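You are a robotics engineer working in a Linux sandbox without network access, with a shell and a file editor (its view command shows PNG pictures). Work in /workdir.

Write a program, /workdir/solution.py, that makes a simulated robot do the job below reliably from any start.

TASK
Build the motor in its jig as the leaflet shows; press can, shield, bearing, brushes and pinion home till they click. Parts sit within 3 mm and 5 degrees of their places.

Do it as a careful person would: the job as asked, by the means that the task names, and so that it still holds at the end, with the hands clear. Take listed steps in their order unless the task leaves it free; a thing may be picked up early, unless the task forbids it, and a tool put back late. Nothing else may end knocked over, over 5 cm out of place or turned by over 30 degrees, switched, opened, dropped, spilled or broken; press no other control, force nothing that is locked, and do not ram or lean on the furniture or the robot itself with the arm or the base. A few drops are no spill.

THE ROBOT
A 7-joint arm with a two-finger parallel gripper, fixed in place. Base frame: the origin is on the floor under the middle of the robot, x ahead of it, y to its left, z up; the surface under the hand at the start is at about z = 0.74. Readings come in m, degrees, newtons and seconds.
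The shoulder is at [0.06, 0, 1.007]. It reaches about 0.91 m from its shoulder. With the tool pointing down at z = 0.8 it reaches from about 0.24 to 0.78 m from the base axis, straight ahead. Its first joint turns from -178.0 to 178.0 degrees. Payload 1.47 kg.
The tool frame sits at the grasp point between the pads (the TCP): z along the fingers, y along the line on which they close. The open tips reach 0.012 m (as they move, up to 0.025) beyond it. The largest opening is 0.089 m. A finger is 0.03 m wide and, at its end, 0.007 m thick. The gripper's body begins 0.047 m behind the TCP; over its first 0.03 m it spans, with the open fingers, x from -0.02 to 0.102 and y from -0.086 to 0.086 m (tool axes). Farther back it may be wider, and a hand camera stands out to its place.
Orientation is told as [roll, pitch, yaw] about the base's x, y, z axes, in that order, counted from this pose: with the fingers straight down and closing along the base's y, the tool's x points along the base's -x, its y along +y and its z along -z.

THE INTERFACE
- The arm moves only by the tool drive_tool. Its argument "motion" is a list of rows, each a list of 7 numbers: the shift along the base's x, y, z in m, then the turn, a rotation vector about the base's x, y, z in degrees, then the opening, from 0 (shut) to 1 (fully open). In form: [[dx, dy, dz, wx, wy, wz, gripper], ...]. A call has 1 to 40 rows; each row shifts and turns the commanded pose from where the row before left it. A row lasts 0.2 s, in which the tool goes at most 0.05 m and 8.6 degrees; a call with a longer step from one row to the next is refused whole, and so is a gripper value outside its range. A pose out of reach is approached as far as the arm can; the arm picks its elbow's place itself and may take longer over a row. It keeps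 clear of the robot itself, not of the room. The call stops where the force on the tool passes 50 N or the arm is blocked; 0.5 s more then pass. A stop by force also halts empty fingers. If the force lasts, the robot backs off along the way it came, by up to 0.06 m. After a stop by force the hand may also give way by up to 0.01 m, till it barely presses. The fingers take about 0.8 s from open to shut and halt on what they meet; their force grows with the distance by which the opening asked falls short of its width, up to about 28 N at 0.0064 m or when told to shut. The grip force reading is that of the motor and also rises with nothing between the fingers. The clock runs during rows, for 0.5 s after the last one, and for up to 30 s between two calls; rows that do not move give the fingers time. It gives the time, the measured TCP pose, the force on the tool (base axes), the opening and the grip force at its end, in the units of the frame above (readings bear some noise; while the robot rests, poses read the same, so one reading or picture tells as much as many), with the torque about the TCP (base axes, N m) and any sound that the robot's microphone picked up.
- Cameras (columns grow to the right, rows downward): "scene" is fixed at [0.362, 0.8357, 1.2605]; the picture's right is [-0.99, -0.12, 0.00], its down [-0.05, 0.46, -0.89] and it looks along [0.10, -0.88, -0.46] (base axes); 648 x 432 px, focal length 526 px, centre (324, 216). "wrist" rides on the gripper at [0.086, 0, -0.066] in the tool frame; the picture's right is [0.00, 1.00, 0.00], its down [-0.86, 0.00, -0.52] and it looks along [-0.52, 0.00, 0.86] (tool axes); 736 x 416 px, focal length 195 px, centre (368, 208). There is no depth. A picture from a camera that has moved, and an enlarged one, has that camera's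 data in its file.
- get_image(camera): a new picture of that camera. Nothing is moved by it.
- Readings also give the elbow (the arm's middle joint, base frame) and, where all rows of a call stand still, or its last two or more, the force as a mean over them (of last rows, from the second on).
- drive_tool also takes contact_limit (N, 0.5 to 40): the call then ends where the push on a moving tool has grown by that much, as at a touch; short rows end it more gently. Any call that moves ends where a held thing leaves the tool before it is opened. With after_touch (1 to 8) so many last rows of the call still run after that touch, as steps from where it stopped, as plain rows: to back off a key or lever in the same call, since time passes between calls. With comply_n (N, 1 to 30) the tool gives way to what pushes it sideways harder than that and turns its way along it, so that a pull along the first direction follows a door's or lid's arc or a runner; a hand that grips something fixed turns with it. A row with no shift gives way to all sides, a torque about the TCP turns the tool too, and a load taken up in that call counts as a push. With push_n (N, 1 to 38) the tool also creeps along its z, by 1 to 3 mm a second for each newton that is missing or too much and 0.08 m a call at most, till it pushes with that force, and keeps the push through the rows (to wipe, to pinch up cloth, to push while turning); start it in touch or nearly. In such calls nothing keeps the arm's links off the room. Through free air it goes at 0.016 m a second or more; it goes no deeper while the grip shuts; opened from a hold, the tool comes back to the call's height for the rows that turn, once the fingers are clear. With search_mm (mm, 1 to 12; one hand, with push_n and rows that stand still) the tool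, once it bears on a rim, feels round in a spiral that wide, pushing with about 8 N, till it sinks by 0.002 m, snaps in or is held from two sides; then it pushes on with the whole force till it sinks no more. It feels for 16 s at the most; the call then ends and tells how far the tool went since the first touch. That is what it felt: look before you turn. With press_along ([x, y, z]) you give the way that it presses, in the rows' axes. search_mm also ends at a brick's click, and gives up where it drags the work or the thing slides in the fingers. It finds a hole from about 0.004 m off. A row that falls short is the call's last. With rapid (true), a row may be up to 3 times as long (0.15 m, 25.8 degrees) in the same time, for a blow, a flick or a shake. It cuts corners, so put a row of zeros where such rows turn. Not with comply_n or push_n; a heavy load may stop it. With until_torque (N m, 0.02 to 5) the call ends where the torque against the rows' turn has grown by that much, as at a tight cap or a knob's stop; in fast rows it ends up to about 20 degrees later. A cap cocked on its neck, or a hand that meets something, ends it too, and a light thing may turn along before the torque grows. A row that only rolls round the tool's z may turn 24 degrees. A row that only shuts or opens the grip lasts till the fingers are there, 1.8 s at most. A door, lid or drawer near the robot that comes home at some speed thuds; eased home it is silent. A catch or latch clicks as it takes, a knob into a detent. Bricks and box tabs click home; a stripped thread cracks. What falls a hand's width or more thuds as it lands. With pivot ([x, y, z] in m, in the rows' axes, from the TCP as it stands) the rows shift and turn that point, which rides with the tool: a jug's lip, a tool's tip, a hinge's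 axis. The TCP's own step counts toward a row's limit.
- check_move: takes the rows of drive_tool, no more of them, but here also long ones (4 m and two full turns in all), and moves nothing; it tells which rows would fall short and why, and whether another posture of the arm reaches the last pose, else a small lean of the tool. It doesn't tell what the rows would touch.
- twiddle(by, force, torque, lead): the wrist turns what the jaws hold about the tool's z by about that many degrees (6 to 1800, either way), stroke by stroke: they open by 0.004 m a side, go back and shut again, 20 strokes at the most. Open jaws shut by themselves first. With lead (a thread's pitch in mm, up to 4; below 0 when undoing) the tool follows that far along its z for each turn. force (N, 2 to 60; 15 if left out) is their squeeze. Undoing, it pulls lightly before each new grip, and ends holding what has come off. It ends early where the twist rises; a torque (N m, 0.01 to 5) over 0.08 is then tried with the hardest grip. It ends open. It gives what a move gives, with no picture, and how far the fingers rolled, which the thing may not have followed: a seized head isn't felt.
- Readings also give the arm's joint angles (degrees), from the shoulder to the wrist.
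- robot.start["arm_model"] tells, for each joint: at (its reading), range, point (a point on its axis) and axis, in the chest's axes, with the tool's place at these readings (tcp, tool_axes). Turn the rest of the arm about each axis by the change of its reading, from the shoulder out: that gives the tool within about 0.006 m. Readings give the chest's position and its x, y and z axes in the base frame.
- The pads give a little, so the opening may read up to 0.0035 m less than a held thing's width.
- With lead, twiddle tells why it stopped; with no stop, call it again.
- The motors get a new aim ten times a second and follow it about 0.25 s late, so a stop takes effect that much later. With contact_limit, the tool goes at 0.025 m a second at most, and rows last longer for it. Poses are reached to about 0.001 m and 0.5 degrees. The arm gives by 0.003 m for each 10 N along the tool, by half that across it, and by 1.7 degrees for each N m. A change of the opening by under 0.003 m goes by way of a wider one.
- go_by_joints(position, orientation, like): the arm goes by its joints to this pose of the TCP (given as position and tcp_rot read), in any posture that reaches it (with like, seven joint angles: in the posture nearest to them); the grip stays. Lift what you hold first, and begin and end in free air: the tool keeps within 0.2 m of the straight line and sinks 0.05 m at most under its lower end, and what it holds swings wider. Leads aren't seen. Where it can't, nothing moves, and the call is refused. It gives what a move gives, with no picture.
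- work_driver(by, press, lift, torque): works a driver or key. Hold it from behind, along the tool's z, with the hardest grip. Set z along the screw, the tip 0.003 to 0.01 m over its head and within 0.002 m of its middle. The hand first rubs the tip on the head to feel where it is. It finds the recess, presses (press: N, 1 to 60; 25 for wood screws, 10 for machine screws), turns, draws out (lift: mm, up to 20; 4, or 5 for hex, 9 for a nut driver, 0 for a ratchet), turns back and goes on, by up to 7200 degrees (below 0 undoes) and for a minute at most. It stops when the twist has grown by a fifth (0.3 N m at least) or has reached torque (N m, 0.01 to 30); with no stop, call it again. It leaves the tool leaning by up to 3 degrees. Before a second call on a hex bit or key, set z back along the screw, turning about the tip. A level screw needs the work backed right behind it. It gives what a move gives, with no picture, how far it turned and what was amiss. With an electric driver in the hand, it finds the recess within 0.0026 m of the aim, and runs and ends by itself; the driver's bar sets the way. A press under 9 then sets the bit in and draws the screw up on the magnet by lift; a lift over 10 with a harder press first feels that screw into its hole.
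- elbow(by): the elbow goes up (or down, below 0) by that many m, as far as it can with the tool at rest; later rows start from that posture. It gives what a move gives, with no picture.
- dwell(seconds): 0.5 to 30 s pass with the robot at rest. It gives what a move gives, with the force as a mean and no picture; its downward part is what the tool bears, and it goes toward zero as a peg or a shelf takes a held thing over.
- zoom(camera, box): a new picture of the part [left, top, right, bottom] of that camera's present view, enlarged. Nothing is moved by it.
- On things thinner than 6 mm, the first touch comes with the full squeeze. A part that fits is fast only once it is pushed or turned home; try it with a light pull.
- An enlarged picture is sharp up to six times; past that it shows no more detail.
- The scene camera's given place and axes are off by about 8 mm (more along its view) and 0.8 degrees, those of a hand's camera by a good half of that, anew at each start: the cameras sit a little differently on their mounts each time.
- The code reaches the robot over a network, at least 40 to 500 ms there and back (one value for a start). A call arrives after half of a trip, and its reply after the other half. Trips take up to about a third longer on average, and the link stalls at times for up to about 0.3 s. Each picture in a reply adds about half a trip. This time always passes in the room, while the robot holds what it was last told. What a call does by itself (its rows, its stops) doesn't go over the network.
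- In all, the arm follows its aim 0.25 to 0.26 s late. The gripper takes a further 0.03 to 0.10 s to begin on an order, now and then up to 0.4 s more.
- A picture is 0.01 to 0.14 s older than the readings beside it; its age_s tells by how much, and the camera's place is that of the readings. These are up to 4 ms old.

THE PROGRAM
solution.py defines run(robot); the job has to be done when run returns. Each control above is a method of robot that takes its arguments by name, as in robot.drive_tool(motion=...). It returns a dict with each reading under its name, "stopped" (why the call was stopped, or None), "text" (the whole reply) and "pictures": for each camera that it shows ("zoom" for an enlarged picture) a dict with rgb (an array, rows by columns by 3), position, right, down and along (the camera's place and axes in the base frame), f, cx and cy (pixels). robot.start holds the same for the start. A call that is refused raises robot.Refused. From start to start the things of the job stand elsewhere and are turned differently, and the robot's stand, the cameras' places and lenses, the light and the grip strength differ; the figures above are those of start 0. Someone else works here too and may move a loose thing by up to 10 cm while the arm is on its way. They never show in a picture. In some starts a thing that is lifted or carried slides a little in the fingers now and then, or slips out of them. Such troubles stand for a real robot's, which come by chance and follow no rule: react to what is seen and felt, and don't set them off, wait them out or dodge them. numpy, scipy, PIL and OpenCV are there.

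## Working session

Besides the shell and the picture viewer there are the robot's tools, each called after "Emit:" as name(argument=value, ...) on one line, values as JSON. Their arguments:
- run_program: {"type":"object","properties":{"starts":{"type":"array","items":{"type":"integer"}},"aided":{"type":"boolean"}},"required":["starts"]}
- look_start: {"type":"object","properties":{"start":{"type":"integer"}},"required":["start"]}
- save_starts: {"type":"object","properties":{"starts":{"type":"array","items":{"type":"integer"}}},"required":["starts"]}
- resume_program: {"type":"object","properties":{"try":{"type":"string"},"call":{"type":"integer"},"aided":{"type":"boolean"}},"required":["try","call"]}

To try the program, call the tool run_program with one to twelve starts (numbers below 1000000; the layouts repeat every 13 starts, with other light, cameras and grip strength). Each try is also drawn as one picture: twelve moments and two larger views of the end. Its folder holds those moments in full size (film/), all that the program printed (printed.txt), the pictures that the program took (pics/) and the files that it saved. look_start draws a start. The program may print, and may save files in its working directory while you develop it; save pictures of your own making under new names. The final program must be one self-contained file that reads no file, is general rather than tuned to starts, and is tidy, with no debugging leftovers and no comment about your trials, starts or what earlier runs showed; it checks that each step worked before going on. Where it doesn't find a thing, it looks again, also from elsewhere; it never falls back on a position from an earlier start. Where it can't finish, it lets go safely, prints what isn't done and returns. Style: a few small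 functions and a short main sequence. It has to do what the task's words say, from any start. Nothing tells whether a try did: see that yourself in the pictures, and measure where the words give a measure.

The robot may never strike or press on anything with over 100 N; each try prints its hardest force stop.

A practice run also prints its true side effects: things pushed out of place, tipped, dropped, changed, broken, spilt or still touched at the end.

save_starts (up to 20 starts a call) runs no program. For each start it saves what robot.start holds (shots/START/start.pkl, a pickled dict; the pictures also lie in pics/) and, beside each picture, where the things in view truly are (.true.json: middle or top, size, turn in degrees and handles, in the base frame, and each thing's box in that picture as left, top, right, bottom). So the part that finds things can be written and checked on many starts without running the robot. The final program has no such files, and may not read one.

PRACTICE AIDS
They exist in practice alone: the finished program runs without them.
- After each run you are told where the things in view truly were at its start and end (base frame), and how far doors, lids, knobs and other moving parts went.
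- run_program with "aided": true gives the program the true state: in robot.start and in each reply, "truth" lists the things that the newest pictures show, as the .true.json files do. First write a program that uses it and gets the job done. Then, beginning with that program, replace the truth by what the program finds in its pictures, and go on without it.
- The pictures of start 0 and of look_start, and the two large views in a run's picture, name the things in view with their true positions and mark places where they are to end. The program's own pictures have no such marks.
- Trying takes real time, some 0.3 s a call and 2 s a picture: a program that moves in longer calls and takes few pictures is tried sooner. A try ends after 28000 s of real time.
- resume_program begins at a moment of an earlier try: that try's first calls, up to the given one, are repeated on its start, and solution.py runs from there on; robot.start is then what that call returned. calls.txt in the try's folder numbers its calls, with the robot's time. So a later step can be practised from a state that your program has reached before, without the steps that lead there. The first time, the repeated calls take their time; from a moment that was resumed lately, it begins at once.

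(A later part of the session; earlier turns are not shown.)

```bash
cd /workdir && cat build.sh && wc -l src/*.py dev/*.py && cat src/1_geom.py
```

```text
#!/bin/sh
cd /workdir; cat src/[1-9]_*.py "$@" > solution.py
  278 src/1_geom.py
  197 src/2_vision.py
  143 src/3_arm.py
  204 src/4_survey.py
  108 src/5_plan.py
   98 src/6_steps.py
   27 dev/common.py
   18 dev/data.py
   90 dev/eng.py
   38 dev/head.py
   30 dev/kin.py
   19 dev/m_jig.py
   26 dev/m_jig2.py
   50 dev/m_p2.py
   48 dev/m_p3.py
   12 dev/m_parts.py
    6 dev/show.py
    4 dev/t1.py
   13 dev/t2.py
   17 dev/t3.py
   19 dev/t4.py
    9 dev/t5.py
   11 dev/t6.py
   19 dev/t7.py
   14 dev/t8.py
   14 dev/t9.py
   15 dev/t_hand.py
    9 dev/tail_survey.py
    7 dev/tail_x.py
   26 dev/tri0.py
   66 dev/x_common.py
 1635 total
"""Builds the DC motor in its jig, in the order of the leaflet.

Lengths are in mm, angles in degrees, poses are 4 x 4 matrices. Parts are found by
fitting the edges of their models to pictures from the hand's camera.
"""
import itertools

import cv2
import numpy as np
from numpy.linalg import inv, norm
from scipy.optimize import least_squares
from scipy.spatial.transform import Rotation


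class Trouble(Exception):
    """A step did not work."""


# ---------------------------------------------------------------- poses

DOWN = np.diag([-1.0, 1.0, -1.0, 1.0])


def shift(x=0.0, y=0.0, z=0.0):
    pose = np.eye(4)
    pose[:3, 3] = x, y, z
    return pose


def turn(x=0.0, y=0.0, z=0.0):
    pose = np.eye(4)
    pose[:3, :3] = cv2.Rodrigues(np.radians([x, y, z]))[0]
    return pose


def nudge(step):
    return shift(*step[:3]) @ turn(*step[3:])


def carry(pose, points):
    return np.asarray(points, float) @ pose[:3, :3].T + pose[:3, 3]


def gap(start, end):
    """The shift and the rotation vector, in base axes, from one pose to another."""
    rotation = Rotation.from_matrix(end[:3, :3] @ start[:3, :3].T)
    return np.r_[end[:3, 3] - start[:3, 3], rotation.as_rotvec(degrees=True)]


def heading(vector):
    return np.degrees(np.arctan2(vector[1], vector[0]))


def lean(pose):
    return np.degrees(np.arccos(np.clip(pose[2, 2], -1, 1)))


# ---------------------------------------------------------------- models

def arc(radius, z, start=0, end=360, x=0, y=0):
    count = int(np.radians(end - start) * radius) + 2
    angle = np.radians(np.linspace(start, end, count + 1))
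    return np.c_[x + radius * np.cos(angle), y + radius * np.sin(angle), np.full(count + 1, z)]


def line(a, b):
    count = int(norm(np.subtract(b, a))) + 1
    return a + np.linspace(0.06, 0.94, count + 1)[:, None] * np.subtract(b, a)


def frame(*corners):
    return [line(a, b) for a, b in zip(corners, corners[1:] + corners[:1])]


def square(half, z):
    return frame((half, half, z), (-half, half, z), (-half, -half, z), (half, -half, z))


def window(x, z, half_x, half_z, y):
    return frame((x - half_x, y, z - half_z), (x + half_x, y, z - half_z),
                 (x + half_x, y, z + half_z), (x - half_x, y, z + half_z))


def around(count, edges, first=0):
    return [carry(turn(z=first + 360 * k / count), edge) for k in range(count) for edge in edges]


def block_distance(points, half_x, half_y, corner, low, high):
    """Signed distance from an upright block with rounded corners."""
    x = np.abs(points[..., 0]) - half_x + corner
    y = np.abs(points[..., 1]) - half_y + corner
    side = np.hypot(x.clip(0), y.clip(0)) + np.maximum(x, y).clip(None, 0) - corner
    end = np.maximum(low - points[..., 2], points[..., 2] - high)
    return np.hypot(side.clip(0), end.clip(0)) + np.maximum(side, end).clip(None, 0)


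def rod(radius, low, high):
    return radius, radius, radius, low, high


class Shape:
    """A thing's visible edges and its bulk, about its own z axis.

    rings: (radius, z) of round edges; rods: (radius, low, high) of round walls;
    fillets: rounded edges, as the points on their axis and the step from there to their crest;
    hull: blocks that enclose it; hollow: blocks cut out of the hull;
    period: the turn after which it looks much the same, or 0 if it is round.
    """

    def __init__(self, hull, hollow=(), rings=(), rods=(), edges=(), fillets=(), period=0):
        self.hull, self.hollow, self.rods, self.fillets, self.period = hull, hollow, rods, fillets, period
        self.edges = [arc(*ring) for ring in rings] + list(edges)
        self.height = max(block[4] for block in hull)
        self.radius = max(np.hypot(x - c, y - c) + c for x, y, c, _, _ in hull)
        self.size, reach = max(2 * self.radius, self.height), self.radius + 4
        grid = np.mgrid[-reach:reach:4, -reach:reach:4, -3:self.height + 4:4].reshape(3, -1).T
        grid = grid[np.abs(self.distance(grid) - 2.1) < 2]
        slope = np.stack([self.distance(grid + step) - self.distance(grid) for step in np.eye(3) / 100])
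        self.skin = grid - (100 * slope * self.distance(grid)).T

    def distance(self, points):
        return np.min([block_distance(points, *block) for block in self.hull], axis=0)

    def contains(self, points):
        inside = self.distance(points) < -0.25
        for block in self.hollow:
            inside &= block_distance(points, *block) > 0.25
        return inside

    def outline(self, eye):
        """Points on the edges that may show from eye, and the edges' directions."""
        edges = list(self.edges)
        for radius, low, high in self.rods:
            spread = np.degrees(np.arccos(min(1, radius / norm(eye[:2]))))
            wall = line((radius, 0, low), (radius, 0, high))
            edges += [carry(turn(z=heading(eye) + side * spread), wall) for side in (1, -1)]
        for axis, crest in self.fillets:
            rim = np.cross(axis[-1] - axis[0], eye - axis[0])
            rim *= np.sign(rim @ crest) * norm(crest) / norm(rim)
            edges.append(axis + (rim if rim @ crest > 0.6 * crest @ crest else crest))
        points = np.vstack([(edge[1:] + edge[:-1]) / 2 for edge in edges])
        ways = np.vstack([np.diff(edge, axis=0) for edge in edges])
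        stride = len(points) // 450 + 1
        return points[::stride], (ways / norm(ways, axis=1)[:, None])[::stride]


def jig_shape():
    guide = [line((r, -16, z), (r, 16, z)) for r, z in ((28.5, 20.2), (30.2, 28), (35, 28))]
    guide += [line((30.2, y, 28), (35, y, 28)) for y in (-16, 16)]
    screw = [arc(4.4, 10.5, x=39, y=y) for y in (-53, 53)]
    plate = frame((46.9, 61, 7.7), (-46.9, 61, 7.7), (-46.9, -61, 7.7), (46.9, -61, 7.7))
    return Shape([(47, 61, 0, 0, 8), (35, 35, 0, 0, 20), (35, 16, 0, 0, 28), (16, 35, 0, 0, 28)],
                 hollow=[(28.5, 28.5, 0, 20, 29), (30.2, 30.2, 0, 26, 29)],
                 edges=around(4, guide) + around(2, screw) + plate + square(35.1, 20.2), period=180)


def cap_shape():
    side = [line((27.8, -20, 33.6), (27.8, 20, 33.6)), arc(8, 33.6, 0, 90, 19.8, 19.8)]
    slot = window(0, 22.1, 4, 4, 27.9) + window(0, 22.1, 4.8, 4.8, 28)
    terminals = window(-8, 21.4, 4.3, 4.7, -28.1) + window(8, 21.4, 4.3, 4.7, -28.1)
    return Shape([(28, 28, 8, 0, 33.8), rod(25.2, 0, 38.6), rod(24, 0, 40)],
                 hollow=[rod(21.6, 33.9, 41), rod(10.7, 12, 41), rod(11.6, 33, 41)],
                 rings=[(25.2, 33.7), (25.2, 38.6), (23.9, 39.9), (21.7, 39.7), (21.5, 33.9),
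                        (11.85, 33.9), (10.65, 32.6)],
                 edges=around(4, side) + around(2, slot, 90) + around(2, terminals), period=90)


def armature_shape():
    return Shape([rod(4, 0, 116), rod(10, 12.5, 31), rod(12, 33, 89), rod(16, 37, 86.5),
                  rod(18.6, 42, 83.5), rod(3, 116, 130)],
                 rings=[(3.2, 0), (4, 10), (10, 12.7), (10, 30.1), (18.5, 42.1), (18.5, 83.4),
                        (4, 89.9), (4, 115.5), (2.2, 130)],
                 rods=[(4, 1, 10), (10, 13, 30), (18.6, 42, 83), (4, 91, 115), (3, 117, 129)])


def brush_shape(half=7.45, r=1.8, top=18, low=0):
    edges = square(3.5, 18) + square(3.5, 24.1) + square(3.2, 31)
    edges += around(4, [line((3.45, 3.45, 18), (3.35, 3.35, 30.5))])
    c, k = half - r, r * 0.707
    axes = [line((c, c, low + r), (c, c, top - r)), line((c, -c, low + r), (c, c, low + r)),
            line((c, -c, top - r), (c, c, top - r))]
    fillets = list(zip(around(4, axes), around(4, [(k, k, 0), (k, 0, -k), (k, 0, k)])))
    return Shape([(7.5, 7.5, 1.6, 1, 17), (6.5, 6.5, 1, 0, 18), (3.5, 3.5, 0.5, 0, 31)], edges=edges,
                 fillets=fillets, period=90)


def can_shape():
    magnet = [arc(25.3, 52.1, -70, 70), arc(19.6, 49.4, -70, 70)]
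    for angle in (-70, 70):
        ends = [line((25.3, 0, 52.1), (22.3, 0, 52.1)), line((22.3, 0, 52.1), (19.6, 0, 49.4)),
                line((19.6, 0, 49.4), (19.6, 0, 25))]
        magnet += around(1, ends, angle)
    label = [arc(28.5, z, -126, -54) for z in (16, 43)]
    label += [carry(turn(z=angle), line((28.5, 0, 16), (28.5, 0, 43))) for angle in (-126, -54)]
    return Shape([rod(28.4, 0, 60)],
                 hollow=[rod(26.1, 51, 61), rod(19.6, -1, 61), (8, 26, 0, -1, 61)],
                 rings=[(28.3, 60), (26.15, 60), (28.4, 0)], rods=[(28.4, 1, 59)],
                 edges=around(2, magnet) + label, period=180)


def shield_shape():
    rib = [line((16.2, y, 17.2), (24.4, y, 13.4)) for y in (-1.5, 1.5)]
    return Shape([rod(25.5, 0, 6), rod(28.4, 5.2, 12.2), rod(27.8, 6, 13), rod(15.8, 6, 19)],
                 hollow=[rod(7.8, -1, 20), rod(11.2, 13, 20), rod(12, 18.2, 20)],
                 rings=[(28.5, 5.2), (28.5, 12.1), (27.7, 12.9), (15.9, 12.9), (15.3, 19),
                        (12.05, 19), (11.2, 18), (7.8, 13)],
                 rods=[(28.5, 5.5, 12)], edges=around(4, rib, 45), period=90)


def pinion_shape():
    tooth = [line((6.9, side * 1.1, 15.2), (9.3, side * 0.3, 15)) for side in (1, -1)]
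    return Shape([rod(9.4, 0, 15), rod(6.4, 0, 16)], hollow=[rod(3.1, -1, 17), rod(3.9, 15.2, 17)],
                 rings=[(6.42, 16), (3.9, 16), (3.13, 15.1)], edges=around(12, tooth), period=30)


SHAPES = {
    "jig": jig_shape(),
    "stand": Shape([(36.5, 36.5, 4, 0, 32.3)], hollow=[rod(10.7, 0, 33)], rings=[(11.1, 32.2)],
                   edges=square(36.3, 32.1), period=90),
    "cap": cap_shape(),
    "armature": armature_shape(),
    "brush": brush_shape(),
    "can": can_shape(),
    "spacer": Shape([rod(7, 0, 9.5)], hollow=[rod(4.2, -1, 10), rod(4.8, 8.8, 10)],
                    rings=[(6.97, 9.1), (6.6, 9.5), (4.85, 9.5), (4.18, 8.7), (6.9, 0.2)],
                    rods=[(7, 0.5, 9)]),
    "shield": shield_shape(),
    "bearing": Shape([rod(11, 0, 11)], hollow=[rod(4.15, -1, 12)],
                     rings=[(10.75, 10.95), (9.52, 11), (5.95, 11), (4.3, 10.9), (10.9, 0.2)],
                     rods=[(11, 0.5, 10.5)]),
    "pinion": pinion_shape(),
}


class Thing:
    """A named shape at a pose."""

    def __init__(self, name, pose):
        self.name, self.shape, self.pose = name, SHAPES[name], pose

    def at(self, pose):
        return Thing(self.name, pose)

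    @property
    def middle(self):
        return carry(self.pose, (0, 0, self.shape.height / 2))

    @property
    def skin(self):
        return carry(self.pose, self.shape.skin)

    def moved(self, step, axes):
        """The thing after a step along and about these axes."""
        return self.at(axes @ nudge(step) @ inv(axes) @ self.pose)

    def spun(self, angles):
        """The thing turned about the upright through its middle by each of the angles."""
        return [self.moved((0, 0, 0, 0, 0, angle), shift(*self.middle)) for angle in angles]


def fingertip(width):
    """How far the tips reach beyond the TCP at this opening."""
    return np.sqrt(55 ** 2 - (width / 2 - 9) ** 2) - 29.6


def hand_boxes(width):
    """The hand as boxes (low corner, high corner) in the tool frame, the fingers first."""
    tip, half = fingertip(width), width / 2
    finger = [((-15, half, tip - 38), (15, half + 7, tip)),
              ((-8, half + 7, tip - 38), (8, half + 13, tip - 6)),
              ((-14, half, tip - 56), (14, half + 28, tip - 38)),
              ((-14, half, -105), (14, min(half + 56, 87), tip - 56))]
    boxes = np.array(finger, float)
    mirrored = np.sort(boxes * (1, -1, 1), axis=1)
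    body = [((-25, -50, -95), (25, 50, -54)), ((-38, -50, -160), (38, 50, -95)),
            ((-40, -40, -290), (40, 40, -160)), ((-57, -17, -135), (-25, 17, -74)),
            ((76, -20, -100), (110, 20, -50)), ((38, -8, -135), (80, 8, -88))]
    return np.vstack([boxes, mirrored, body])
```

```bash
cd /workdir && cat src/2_vision.py src/3_arm.py
```

```text
# ---------------------------------------------------------------- vision

ON_BENCH = (50, 50, 0.3, 0.2, 0.2, 30)
STRAIN = 0.004
RAY = np.cumsum(np.linspace(0.6, 3.6, 56))


def pick_pixels(image, pixels, interpolation=cv2.INTER_LINEAR):
    pixels = pixels.astype(np.float32)
    return cv2.remap(image, pixels[..., 0], pixels[..., 1], interpolation,
                     borderMode=cv2.BORDER_REPLICATE)


def edge_field(image):
    """At each pixel a vector at twice the angle of the edge's normal, of length 0 to 1."""
    dx, dy = (cv2.Sobel(image, cv2.CV_32F, *order, scale=0.125) for order in ((1, 0), (0, 1)))
    field = np.dstack([(dx * dx - dy * dy).sum(2), 2 * (dx * dy).sum(2)])
    field = cv2.GaussianBlur(field, (0, 0), 0.7)
    size = np.sqrt(norm(field, axis=2, keepdims=True)) + 1e-3
    return field / (size * (size + 2 + 2 * np.median(size)))


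def doubled(normals):
    return np.c_[normals[:, 0] ** 2 - normals[:, 1] ** 2, 2 * normals[:, 0] * normals[:, 1]]


def stencil(pixels, values, size):
    """A small picture that holds the values at the pixels."""
    kernel = np.zeros((size[1], size[0], values.shape[1]), np.float32)
    column, row = np.round(pixels).astype(int).T
    np.add.at(kernel, (row, column), values / len(values))
    return kernel


class View:
    """A picture from the hand's camera, with the camera's pose and the hand's."""

    def __init__(self, picture, mount, tool, width):
        self.rgb, self.f = picture["rgb"], picture["f"]
        self.centre = np.array([picture["cx"], picture["cy"]]) - 0.5
        self.size = np.array(self.rgb.shape[1::-1])
        self.given = shift(*1000 * np.array(picture["position"]))
        axes = np.array([picture["right"], picture["down"], picture["along"]]).T
        self.given[:3, :3] = Rotation.from_matrix(axes).as_matrix()
        self.pose, self.tool, self.width = self.given @ mount, tool, width
        self.tone = 16 * np.sqrt(self.rgb.astype(np.float32) + 4)
        self.smooth = cv2.GaussianBlur(self.tone, (0, 0), 0.8)
        self.field = edge_field(self.smooth)

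    def project(self, points, pose=None):
        local = carry(inv(self.pose if pose is None else pose), points)
        return self.f * local[..., :2] / local[..., 2:].clip(1) + self.centre

    def ground(self, pixels, z):
        """Where the rays through these pixels meet the level z."""
        rays = np.c_[(pixels - self.centre) / self.f, np.ones(len(pixels))] @ self.pose[:3, :3].T
        return self.pose[:3, 3] + rays * ((z - self.pose[2, 3]) / rays[:, 2:].clip(None, -0.05))

    def clear_of_fingers(self, points):
        eye, local = carry(inv(self.tool), self.pose[:3, 3]), carry(inv(self.tool), points)
        boxes = hand_boxes(self.width)[:8, :, None] + np.array([-0.6, 0.6])[:, None, None]
        cuts = (boxes - eye) / (local - eye + 1e-9)
        enter, leave = cuts.min(1).max(2), cuts.max(1).min(2)
        return ~((enter < leave) & (enter < 1) & (leave > 0)).any(0)

    def shows(self, points, blockers=()):
        """Which points are in the picture and hidden by no finger and none of the blockers."""
        pixels = self.project(points)
        seen = ((pixels > 4) & (pixels < self.size - 5)).all(1) & self.clear_of_fingers(points)
        ways = self.pose[:3, 3] - points
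        ways /= norm(ways, axis=1)[:, None]
        for thing in blockers:
            aside = norm(np.cross(thing.middle - points, ways), axis=1)
            near = seen & (aside < np.hypot(thing.shape.radius, thing.shape.height / 2))
            rays = points[near, None] + RAY[:, None] * ways[near, None]
            seen[near] = ~thing.shape.contains(carry(inv(thing.pose), rays)).any(1)
        return seen

    def edges(self, thing, blockers=()):
        """The thing's visible edge points, in its own frame, and their normals in the picture."""
        points, ways = thing.shape.outline(carry(inv(thing.pose), self.pose[:3, 3]))
        along = self.project(carry(thing.pose, points + ways)) - self.project(carry(thing.pose, points))
        normals = along[:, ::-1] * (-1, 1) / (norm(along, axis=1)[:, None] + 1e-9)
        seen = self.shows(carry(thing.pose, points), [thing, *blockers])
        return points[seen], normals[seen]

    def support(self, thing, blockers=()):
        """How well the picture bears out each visible edge point, from -1 to 1."""
        points, normals = self.edges(thing, blockers)
        if len(points) == 0:
            return np.zeros(0)
        found = pick_pixels(self.field, self.project(carry(thing.pose, points))[None])[0]
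        return (found * doubled(normals)).sum(1)

    def silhouette(self, things):
        mask = np.zeros(self.rgb.shape[:2], np.uint8)
        for thing in things:
            pixels = self.project(thing.skin).clip(-5000, 5000).astype(np.int32)
            cv2.fillConvexPoly(mask, cv2.convexHull(pixels), 1)
        return mask

    def nearest_edges(self, pixels, normals, reach):
        """The distance along each normal to the likeliest edge, and its weight."""
        steps = np.arange(-reach - 1.5, reach + 1.6, 0.5)
        track = pixels[:, None] + steps[:, None] * normals[:, None]
        along = 1.5 * normals[:, None, ::-1] * (-1, 1)
        profile = sum(pick_pixels(self.smooth, track + k * along, cv2.INTER_CUBIC) for k in (-1, 0, 1))
        slope = norm(profile[:, 2:] - profile[:, :-2], axis=2) / 3
        before, peak, after, steps = slope[:, :-2], slope[:, 1:-1], slope[:, 2:], steps[2:-2]
        weight = (peak >= before) * (peak > after) * (peak > 2) * peak / (peak + 8)
        best = np.arange(len(pixels)), (weight * np.exp(-(steps / reach) ** 2)).argmax(1)
        bend = np.minimum(before - 2 * peak + after, -1e-6)[best]
        return steps[best[1]] + ((before - after)[best] / bend / 4).clip(-0.5, 0.5), weight[best]

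    def colours(self, points):
        return pick_pixels(self.rgb, self.project(points)[None])[0].astype(float)


def flow(view, points, thing, axes):
    """How the points' pixels change with each of the thing's six steps in these axes."""
    base = view.project(carry(thing.pose, points))
    return base, np.stack([(view.project(carry(thing.moved(step, axes).pose, points)) - base) * 100
                           for step in np.eye(6) / 100], axis=-1)


def refine(guess, step, views, axes, slack, blockers, reaches):
    """Improve a step that takes a guess onto the edges in the views."""
    stiffness = np.diag(slack ** -2)
    if not guess.shape.period:
        axis = guess.pose[:3, 2] @ axes[:3, :3]
        stiffness[3:, 3:] += 100 * np.outer(axis, axis)
    seen = [view.edges(guess.moved(step, axes), blockers) for view in views]
    for reach in reaches:
        rows = [np.zeros((0, 8))]
        for view, (points, normals) in zip(views, seen):
            if len(points) > 10:
                pixels, change = flow(view, points, guess.moved(step, axes), axes)
                miss, weight = view.nearest_edges(pixels, normals, reach)
                rows.append(np.c_[np.einsum("ni,nij->nj", normals, change), miss,
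                                  weight * 30 / len(points)])
        rows, more = np.vstack(rows), np.zeros(6)
        slopes, miss = rows[:, :6], rows[:, 6]
        for _ in range(5):
            weight = rows[:, 7] / (1 + ((miss - slopes @ more) / max(0.6, reach / 3)) ** 2)
            more = np.linalg.solve(slopes.T @ (slopes * weight[:, None]) + stiffness,
                                   slopes.T @ (weight * miss) - stiffness @ step)
        step = step + more
    return step


def score(thing, views, blockers=()):
    support = np.concatenate([view.support(thing, blockers) for view in views])
    return support.sum() / max(len(support), 25)


def slide(guesses, view, axes, slack, reach, blockers):
    """For each guess the shift, up to reach mm, at which its edges suit best; the best come first."""
    pixel = view.f / norm(guesses[0].middle - view.pose[:3, 3])
    scale = min(1.0, 110 / (pixel * guesses[0].shape.size))
    span = int(reach * pixel * scale) + 1
    small = cv2.resize(view.smooth, None, fx=scale, fy=scale, interpolation=cv2.INTER_AREA)
    field = cv2.copyMakeBorder(cv2.GaussianBlur(edge_field(small), (0, 0), 0.7),
                               *[span + 2] * 4, cv2.BORDER_CONSTANT)
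    offsets = np.mgrid[-span:span + 1, -span:span + 1].T.reshape(-1, 2) / scale
    ranked = []
    for guess in guesses:
        points, normals = view.edges(guess, blockers)
        if len(points) < 15:
            continue
        pixels, change = flow(view, points, guess, axes)
        pixels = (pixels + 0.5) * scale + span + 1.5
        low, high = pixels.min(0).astype(int), pixels.max(0).astype(int) + 2
        patch = field[low[1] - span:high[1] + span, low[0] - span:high[0] + span]
        fits = cv2.matchTemplate(patch, stencil(pixels - low, doubled(normals), high - low), cv2.TM_CCORR)
        strains = offsets @ np.linalg.pinv(change.mean(0)[:, :3] * slack[:3]).T
        fits = fits.ravel() - STRAIN * (strains ** 2).sum(1)
        ranked.append((fits.max(), guess, np.r_[strains[fits.argmax()] * slack[:3], 0, 0, 0]))
    return [entry[1:] for entry in sorted(ranked, key=lambda entry: -entry[0])]


def locate(guesses, views, slack=ON_BENCH, reach=12, blockers=(), axes=None):
    """The thing near one of the guesses that suits the views best, and its score.

    slack is the thing's likely leeway along and about the axes, by default upright ones.
    """
    axes, slack = shift(*guesses[0].middle) if axes is None else axes, np.array(slack, float)
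    starts = slide(guesses, views[0], axes, slack, reach, blockers)[:3]
    results = [(0.0, guesses[0], 0.0)]
    for guess, step in starts + [(guesses[0], np.zeros(6))] * (len(guesses) == 1):
        for reaches in (7, 5, 4), (4, 3, 2, 1.5):
            step = refine(guess, step, views, axes, slack, blockers, reaches)
        thing = guess.moved(step, axes)
        fit = score(thing, views, blockers)
        results.append((fit - STRAIN * ((step / slack) ** 2).sum(), thing, fit))
    return max(results, key=lambda result: result[0])[1:]


# ---------------------------------------------------------------- arm

FULL_WIDTH = 88.7
JOINT_LOW = np.array([-150, -100, -1, 18, -130, -85, -160])
JOINT_HIGH = np.array([150, 105, 1, 174, 130, 165, 160])


class Chain:
    """The arm's kinematics, with the elbow straight above the line from shoulder to wrist."""

    def __init__(self, start):
        model, chest = start["arm_model"], shift(*1000 * np.array(start["chest position"]))
        chest[:3, :3] = np.array(start["chest axes"]).T
        self.rest = np.array(model["at"])
        self.points = carry(chest, 1000 * np.array(model["point"]))
        self.axes = np.array(model["axis"]) @ chest[:3, :3].T
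        tool = shift(*1000 * np.array(model["tcp"]))
        tool[:3, :3] = np.array(model["tool_axes"]).T
        self.tool = chest @ tool

    def forward(self, joints):
        """The tool's pose, and a point on each joint's axis and its direction."""
        link, points, axes = np.eye(4), [], []
        for point, axis, angle in zip(self.points, self.axes, joints - self.rest):
            points.append(link[:3, :3] @ point + link[:3, 3])
            axes.append(link[:3, :3] @ axis)
            joint = turn(*axis * angle)
            joint[:3, 3] = point - joint[:3, :3] @ point
            link = link @ joint
        return link @ self.tool, np.array(points), np.array(axes)

    def solve(self, pose, loosely=False):
        """Joint angles for a tool pose, or None where it is out of easy reach."""
        wrist = carry(pose, (0, 0, -250))
        joints = np.array([heading(wrist - self.points[0]), 25, 0, 95, 0, 60, 0.0])
        twist = self.forward(joints)[0][:3, :3].T @ pose[:3, :3]
        joints[6] = heading((twist[0, 0] + twist[1, 1], twist[1, 0] - twist[0, 1]))
        for _ in range(25):
            tool, points, axes = self.forward(joints)
            miss = gap(tool, pose) * (1, 1, 1, 5, 5, 5)
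            if norm(miss) < 0.5:
                joints[6] = (joints[6] + 180) % 360 - 180
                return joints if loosely or ((JOINT_LOW < joints) & (joints < JOINT_HIGH)).all() else None
            slopes = np.r_[np.radians(np.cross(axes, tool[:3, 3] - points)).T, 5 * axes.T]
            slopes[:, 2] = 0
            step = slopes.T @ np.linalg.solve(slopes @ slopes.T + 0.02 * np.eye(6), miss)
            joints += step * min(1, 25 / np.abs(step).max())
        return None


class Arm:
    """Moves the hand, and looks through its camera."""

    def __init__(self, robot):
        self.robot, self.reading = robot, robot.start
        self.chain = Chain(robot.start)
        self.opening, self.clicks = 1.0, 0
        self.mount = np.eye(4)
        self.lens = View(robot.start["pictures"]["wrist"], self.mount, self.tool, self.width)
        self.camera = inv(self.tool) @ self.lens.given

    @property
    def tool(self):
        pose = shift(*1000 * np.array(self.reading["position"]))
        pose[:3, :3] = Rotation.from_euler("xyz", self.reading["tcp_rot"], degrees=True).as_matrix()
        return pose @ DOWN

    @property
    def width(self):
        return 1000 * self.reading["width"]

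    def call(self, control, **arguments):
        try:
            self.reading = getattr(self.robot, control)(**arguments)
        except self.robot.Refused as refusal:
            raise Trouble(f"the robot refused a move: {refusal}")
        self.clicks += "click" in str(self.reading.get("sound", ""))
        return self.reading["stopped"]

    def rows(self, steps, **options):
        """Run steps of (mm, degrees); returns why they were stopped, or None."""
        motion = [[*map(float, step[:3] / 1000), *map(float, step[3:]), self.opening] for step in steps]
        for first in range(0, len(motion), 40):
            stopped = self.call("drive_tool", motion=motion[first:first + 40], **options)
            if stopped:
                return stopped
        return None

    def drive(self, *poses, pace=30, rest=2, **options):
        """Go through tool poses in straight lines, by pace mm a row at most."""
        steps = []
        for start, end in zip((self.tool, *poses), poses):
            way = gap(start, end)
            count = int(max(norm(way[:3]) / pace, norm(way[3:]) / 7)) + 1
            steps += [way / count] * count
        return self.rows(steps + [np.zeros(6)] * rest, **options)

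    def settle(self, goal):
        """Make up what a move fell short by."""
        for _ in range(3):
            if norm(gap(self.tool, goal) * (1, 1, 1, 0.7, 0.7, 0.7)) < 0.7:
                return
            if self.drive(goal):
                break
        if norm(gap(self.tool, goal)) > 2.5:
            raise Trouble("the hand did not get to its place")

    def swing(self, goal):
        """Go to a tool pose by the joints; both ends must be in free air."""
        joints = None if goal is None else self.chain.solve(goal)
        if joints is None:
            raise Trouble("a pose is out of reach")
        angles = Rotation.from_matrix((goal @ DOWN)[:3, :3]).as_euler("xyz", degrees=True)
        return self.call("go_by_joints", position=(goal[:3, 3] / 1000).tolist(),
                         orientation=angles.tolist(), like=joints.tolist())

    def grip(self, width):
        self.opening = float(np.clip(width / FULL_WIDTH, 0, 1))
        self.rows([np.zeros(6)] * 2)

    def zoom(self, low, high):
        """An enlarged picture of this part of the camera's view."""
        half = np.maximum((high - low) / 2, self.lens.size / 12)
        half = np.minimum(half, self.lens.size / 2)
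        middle = np.clip((low + high) / 2, half, self.lens.size - half)
        box = np.round([*(middle - half), *(middle + half)]).astype(int).tolist()
        picture = self.robot.zoom(camera="wrist", box=box)["pictures"]["zoom"]
        return View(picture, self.mount, self.tool, self.width)

    def look(self, points, margin):
        """A picture of these points with margin mm round them."""
        camera = self.tool @ self.camera @ self.mount
        pixels = self.lens.project(points, camera)
        spare = margin * self.lens.f / carry(inv(camera), points)[:, 2:].clip(30)
        return self.zoom((pixels - spare).min(0), (pixels + spare).max(0))

    def aimed(self, point, distance, azimuth, slant, off_axis=0):
        """The tool pose whose camera sees a point from this azimuth and slant off the upright."""
        sight = turn(z=azimuth) @ turn(y=slant)
        camera = shift(*point) @ sight @ shift(z=distance) @ turn(y=off_axis) @ turn(x=180) @ turn(z=90)
        return camera @ inv(self.camera)
```

```bash
cd /workdir && cat src/4_survey.py src/5_plan.py
```

```text
# ---------------------------------------------------------------- survey

KIT = {"cap": 1, "armature": 1, "brush": 2, "can": 1, "spacer": 1, "shield": 1, "bearing": 1,
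       "pinion": 1, "stand": 1}
LYING = ("armature", "brush")
HUES = {"red": (-12, 11), "brass": (11, 64), "blue": (200, 255)}
TINTS = {"brush": "red", "armature": "brass", "spacer": "brass", "pinion": "brass", "stand": "blue"}
WORK_AREA = (560, 200, 740)


def swell(mask, size):
    return cv2.dilate(mask, np.ones((size, size), np.uint8))


def opened(mask, size):
    return cv2.morphologyEx(mask, cv2.MORPH_OPEN, np.ones((size, size), np.uint8))


def tinted(view, tint):
    hsv = cv2.cvtColor(view.rgb.astype(np.float32) / 255, cv2.COLOR_RGB2HSV)
    first, last = HUES[tint]
    return ((hsv[..., 0] - first) % 360 < last - first) & (hsv[..., 1] > 0.42) & (hsv[..., 2] > 0.1)


def clutter(view):
    """Where an overview shows something other than the bare mat."""
    tone = np.log(cv2.GaussianBlur(view.rgb.astype(np.float32), (0, 0), 0.9) + 12)
    steep = cv2.morphologyEx(tone, cv2.MORPH_GRADIENT, np.ones((4, 4), np.uint8)).max(2) > 0.24
    areas = cv2.connectedComponents(opened(1 - steep.astype(np.uint8), 7), connectivity=4)[1]
    return (areas != np.bincount(areas.ravel())[1:].argmax() + 1).astype(np.uint8)


def set_down(thing, point):
    """The thing, turned as it is, with its middle over a point and its foot at that height."""
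    return thing.at(shift(*np.subtract(point, (*thing.middle[:2], thing.skin[:, 2].min()))) @ thing.pose)


def resting(name, point, tilt):
    """Guesses at how a thing with this tilt rests at a point."""
    thing = set_down(Thing(name, turn(y=tilt)), point)
    step = min(10, 330 / thing.shape.size)
    return thing.spun(np.arange(0, 360 if tilt == 90 else max(thing.shape.period, 1), step))


def find_jig(view):
    """The jig, with its x axis away from the robot, and the score of that fit."""
    radius = np.hypot(*np.mgrid[-45:46, -45:46]) * (view.pose[2, 3] - WORK_AREA[2] - 28) / view.f
    band = np.exp(-((radius - 33) / 6) ** 2).astype(np.float32)
    guides = cv2.filter2D(tinted(view, "brass").astype(np.float32), -1, band)
    x, y, _ = view.ground(np.array([cv2.minMaxLoc(guides)[3]]), WORK_AREA[2] + 28)[0]
    guesses = Thing("jig", shift(x, y, WORK_AREA[2])).spun(heading((x, y)) + np.arange(-88, 90, 4))
    return locate(guesses, [view], (30, 30, 10, 0.5, 0.5, 30), reach=35)


def fit_mount(views, jigs):
    """The camera's offset on its mount and the jig's pose that agree best with all views."""
    corners = np.vstack(around(4, [[(45, 55, 8), (32, 0, 28)]]))
    seen = [view.project(carry(jig.pose, corners)) for view, jig in zip(views, jigs)]

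    def jig_pose(x):
        return shift(*x[6:9]) @ turn(z=x[9])

    def misses(x):
        pixels = [view.project(carry(jig_pose(x), corners), view.given @ nudge(x[:6])) for view in views]
        return np.r_[np.ravel(np.subtract(pixels, seen)), x[:3] / 10, x[3:6]]

    start = np.r_[np.zeros(6), jigs[0].pose[:3, 3], heading(jigs[0].pose[:, 0])]
    best = least_squares(misses, start, loss="soft_l1")
    return nudge(best.x[:6]), jig_pose(best.x), np.median(np.abs(best.fun))


def overview(arm, point):
    """A wide picture from high over a point, with the fingers left out."""
    poses = (arm.aimed(point, 390, 0, slant, 18) for slant in range(0, -65, -8))
    arm.swing(next((pose for pose in poses if arm.chain.solve(pose) is not None), None))
    arm.drive(arm.tool)
    return arm.zoom(np.array([155, 0]), np.array([581, 241]))


def calibrate(arm):
    """Find the jig, and look at it from all round to learn how the camera sits."""
    for aside in 0, 120, -120, 240:
        jig, fit = find_jig(overview(arm, np.add(WORK_AREA, (0, aside, 0))))
        if fit < 0.4:
            continue
        views, jigs, bearing = [], [], heading(jig.middle)
        for azimuth, slant, side in ((-135, 31, 0), (-70, 52, 0), (0, 20, 100), (0, 20, -100),
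                                     (70, 8, 0), (135, 42, 0)):
            point = jig.middle + turn(z=bearing)[:3, :3] @ (0, side, 6)
            pose = arm.aimed(point, 205, bearing + azimuth, slant, 6)
            if arm.chain.solve(pose) is not None:
                arm.swing(pose)
                arm.drive(pose)
                view = arm.look(jig.middle[None], 70)
                seen, fit = locate([jig], [view], (30, 30, 30, 3, 3, 5), reach=20)
                views, jigs = views + [view] * int(fit > 0.3), jigs + [seen] * int(fit > 0.3)
        if len(views) >= 4:
            mount, pose, miss = fit_mount(views, jigs)
            if miss < 1:
                arm.mount = mount
                return jig.at(pose)
    raise Trouble("the jig was not found")


class Bench:
    """What is known to be where: the jig with what is built in it, loose things, the leaflet."""

    def __init__(self, arm, jig):
        self.arm, self.jig, self.level = arm, jig, jig.pose[2, 3]
        self.built, self.loose, self.walls = [jig], [], np.zeros((0, 3))
        self.spots = [carry(jig.pose, (x, y, 0))
                      for x, y in ((-130, -170), (130, -170), (130, 170), (-130, 170))]
        self.spots += [carry(jig.pose, (x, y, 0))
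                       for x, y in ((0, 0), (0, 380), (-200, 0), (200, 0), (0, -380))]

    def others(self, *things):
        return [other for other in self.built + self.loose if other not in things]

    def spare(self, name):
        """How many of these parts are not yet built in."""
        return KIT[name] - sum(thing.name == name for thing in self.built)

    def note(self, thing):
        """Add a loose thing, in place of the one that was seen longest ago."""
        kin = [other for other in self.loose if other.name == thing.name]
        stale = kin[:max(0, len(kin) + 1 - self.spare(thing.name))]
        self.loose = [other for other in self.loose if other not in stale] + [thing]

    def identify(self, region, names, tilts):
        """Enlarge a region of points on a floor and tell which of the named things rests there."""
        view, middle = self.arm.look(region, 30), (region.min(0) + region.max(0)) / 2
        extent = np.ptp(region, axis=0).max()
        tints = {tint: tinted(view, tint) for tint in HUES}
        best, best_rank = None, 0
        for name, tilt in itertools.product(names, tilts):
            size = SHAPES[name].size
            if size > 1.8 * extent or (name in TINTS and tints[TINTS[name]].sum() < 150):
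                continue
            guesses = resting(name, middle, (tilt + 90 * (name in LYING)) % 270)
            thing, fit = locate(guesses, [view], reach=max(10, extent / 2), blockers=self.others())
            mask = view.silhouette([thing]) > 0
            shares = {tint: where[mask].sum() / (mask.sum() + 1) for tint, where in tints.items()}
            tint = max(shares, key=shares.get) if max(shares.values()) > 0.08 else None
            rank = fit * min(1, size / extent) ** 0.7 * (tint == TINTS.get(name)) * (fit > least_fit(name))
            debug("  id", name, tilt, round(fit, 2), tint, round(rank, 2), round(extent))
            if rank > best_rank:
                best, best_rank = thing, rank
        keep(view, [best] if best else [], "id")
        return best

    def survey(self, point, tilts=(0,)):
        """Bring the map up to date round a point; returns the loose things that were seen."""
        view = overview(self.arm, (*point[:2], self.level))
        mask, seen = clutter(view), []
        for thing in list(self.loose):
            if view.shows(thing.skin, self.others(thing)).mean() > 0.7:
                self.loose.remove(thing)
                if swell(mask, 3)[view.silhouette([thing]) > 0].mean() > 0.93 or self.still_there(thing):
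                    self.loose.append(thing)
                    seen.append(thing)
        mask[swell(view.silhouette(self.others()), 11) > 0] = 0
        self.map_walls(view, mask)
        while (region := self.next_patch(view, mask)) is not None:
            names = [name for name in KIT if sum(t.name == name for t in seen) < self.spare(name)]
            thing = self.identify(region, names, tilts)
            if thing:
                self.note(thing)
                seen.append(thing)
                mask[swell(view.silhouette([thing]), 11) > 0] = 0
        keep(view, self.others(), "survey")
        return seen

    def still_there(self, thing):
        view = self.arm.look(thing.skin, 12)
        return locate([thing], [view], reach=3, blockers=self.others(thing))[1] > least_fit(thing.name)

    def map_walls(self, view, mask):
        """Take big patches beyond the jig, such as the leaflet, out of the mask as steep slopes."""
        big = opened(mask, 75)
        mask[swell(big, 25) > 0] = 0
        rows, columns = 6 * np.array(np.nonzero(big[::6, ::6]))
        points = view.ground(np.c_[columns, rows], self.level)
        depth = cv2.distanceTransform(big, cv2.DIST_L2, 3)[rows, columns]
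        points[:, 2] += (5 + 2 * depth * (view.pose[2, 3] - self.level) / view.f).clip(0, 270)
        self.walls = points[carry(inv(self.jig.pose), points)[:, 0] > 80]

    def next_patch(self, view, mask):
        """The points on the bench under the largest whole patch in the mask that is not yet tried."""
        while True:
            _, labels, boxes, _ = cv2.connectedComponentsWithStats(opened((mask == 1).astype(np.uint8), 7))
            if len(boxes) == 1:
                return None
            label = boxes[1:, 4].argmax() + 1
            mask[labels == label] = 2
            corner, size = boxes[label, :2], boxes[label, 2:4]
            if corner.min() > 0 and (corner + size < view.size).all() and size.max() > 9:
                region = view.ground(np.argwhere(labels == label)[:, ::-1], self.level + 8)
                return region - (0, 0, 8)


def least_fit(name):
    return 0.25 if name == "armature" else 0.4


# ---------------------------------------------------------------- planning

# Where on its axis a part is pinched, and how far below that the fingers reach; best first.
PINCHES = {"cap": [(22, 12.5), (26, 8)], "armature": [(66, 15.5), (66, 9)],
           "brush": [(0, 5.8), (9, 5)], "can": [(44, 14), (30, 12)], "spacer": [(5.5, 3.3)],
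           "shield": [(9.3, 3.8)], "bearing": [(7, 3.5)], "pinion": [(9, 5.5)]}
WIDTHS = {"cap": 55.6, "armature": 37.2, "brush": 15, "can": 56.8, "spacer": 14, "shield": 56.9,
          "bearing": 22, "pinion": 18.8}
FLAT_SIDED = ("cap", "brush")
PLAY = 12


class Room:
    """The obstacles round the hand, as points that each want a margin kept."""

    def __init__(self, bench, *left_out):
        parts = [(thing.skin, 0.4 if thing in bench.built else 3) for thing in bench.others(*left_out)]
        parts += [(bench.walls, 8)]
        self.points = np.vstack([points for points, _ in parts])
        self.margins = np.concatenate([np.full(len(points), margin) for points, margin in parts])
        self.chain, self.eye, self.level = bench.arm.chain, bench.arm.camera[:3, 3], bench.level

    def round_hand(self, tool, width, floor=1):
        """The free space round the hand."""
        boxes = hand_boxes(width)
        middles, halves = boxes.mean(1), np.ptp(boxes, axis=1) / 2
        lowest = (carry(tool, middles)[:, 2] - halves @ np.abs(tool[2, :3])).min()
        local = carry(inv(tool), self.points)
        near = (np.abs(local - (25, 0, -130)) < (110, 110, 185)).all(1)
        outside = np.abs(local[near, None] - middles) - halves
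        distance = (norm(outside.clip(0), axis=2) + outside.max(2).clip(None, 0)).min(1)
        return lowest - self.level - floor, (distance - self.margins[near]).min(initial=25)

    def round_thing(self, thing, floor=0):
        near = norm(self.points - thing.middle, axis=1) < thing.shape.size + 25
        distance = thing.shape.distance(carry(inv(thing.pose), self.points[near]))
        return thing.skin[:, 2].min() - self.level - floor, (distance - self.margins[near]).min(initial=25)

    def round_arm(self, tool):
        """The free space round the forearm and wrist; negative where the pose is out of reach."""
        joints = self.chain.solve(tool)
        if joints is None:
            return -1
        spine = np.linspace(*self.chain.forward(joints)[1][3:5], 9)
        apart = norm(self.points[::3, None] - spine, axis=2).min()
        return min(apart, spine[:, 2].min() - self.level) - 62

    def ease(self, tool, width, way):
        """How much room a hand has that comes to a pose along a way, closes and opens; at most 12."""
        worst = 12
        for part, play in (0, 0), (0, PLAY), (0.3, PLAY), (1, PLAY):
            under, beside = self.round_hand(shift(*np.multiply(way, part)) @ tool, width + play)
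            worst = min(worst, beside, under if under < 0 else 12)
            if worst < 0:
                return worst
        return min(worst, self.round_arm(tool), self.round_arm(shift(z=110) @ tool))

    def blind(self, tool, point):
        """Whether something stands between the camera and a point."""
        sight = np.linspace(carry(tool, self.eye), point, 30)[:-3]
        return norm(self.points[::2, None] - sight, axis=2).min() < 5

    def raised(self, tool, width, held):
        """The lowest pose over this one at which the hand and what it holds pass over all."""
        while min(*self.round_hand(tool, width, 58),
                  *(self.round_thing(held.at(tool @ held.pose), 58) if held else ())) < 12:
            tool = shift(z=10) @ tool
        return tool


def grasps(thing, tilt, pinch):
    """Tool poses that pinch a resting part across its axis, with the hand leaning by tilt."""
    height, depth = pinch
    sine, cosine = np.sin(np.radians(max(tilt, 0.1))), np.cos(np.radians(tilt))
    ahead = (min(depth * cosine / sine, (30 - depth * sine) / cosine) - depth * sine / cosine) / 2
    if abs(lean(thing.pose) - 90) < 45:
        yaws = heading(thing.pose[:, 2]) + np.array([0, 180])
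    else:
        yaws = heading(thing.pose[:, 1]) + np.arange(0, 360, 90 if thing.name in FLAT_SIDED else 15)
    point, tip = carry(thing.pose, (0, 0, height)), fingertip(WIDTHS[thing.name])
    return [shift(*point) @ turn(z=yaw) @ shift(-side * ahead, 0, -depth) @ turn(y=-side * tilt)
            @ shift(side * 15, 0, tip) @ DOWN for yaw in yaws for side in (1, -1)[:1 + (tilt > 0)]]


def plan(bench, thing, goals, way, tilts):
    """The best tool pose for taking a part and the goal it then goes to; None if there is none.

    goals gives the part's possible poses for a hold, that is its pose in the tool's frame.
    """
    room, width, options = Room(bench, thing), WIDTHS[thing.name], []
    for pinch, tilt in itertools.product(PINCHES[thing.name], tilts):
        takes = [(room.ease(tool, width, (0, 0, 60)), tool) for tool in grasps(thing, tilt, pinch)]
        for ease, tool in sorted(takes, key=lambda take: -take[0]):
            hold = inv(tool) @ thing.pose
            for goal in goals(hold) if ease >= 0 else ():
                put = goal @ inv(hold)
                if lean(put @ DOWN) < 52 and (room_there := room.ease(put, width, way)) >= 0:
                    aside = abs((heading(put[:, 0]) - heading(put[:, 3]) + 180) % 360 - 180)
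                    blind = room.blind(shift(z=35) @ tool, thing.middle)
                    if not room.blind(shift(*way) @ put, thing.at(shift(*way) @ goal).middle):
                        options.append((min(ease, 8) + min(room_there, 8) - aside / 30 - 5 * blind, tool, goal))
            if len(options) > 12:
                break
        if options:
            return max(options, key=lambda option: option[0])[1:]
    return None
```

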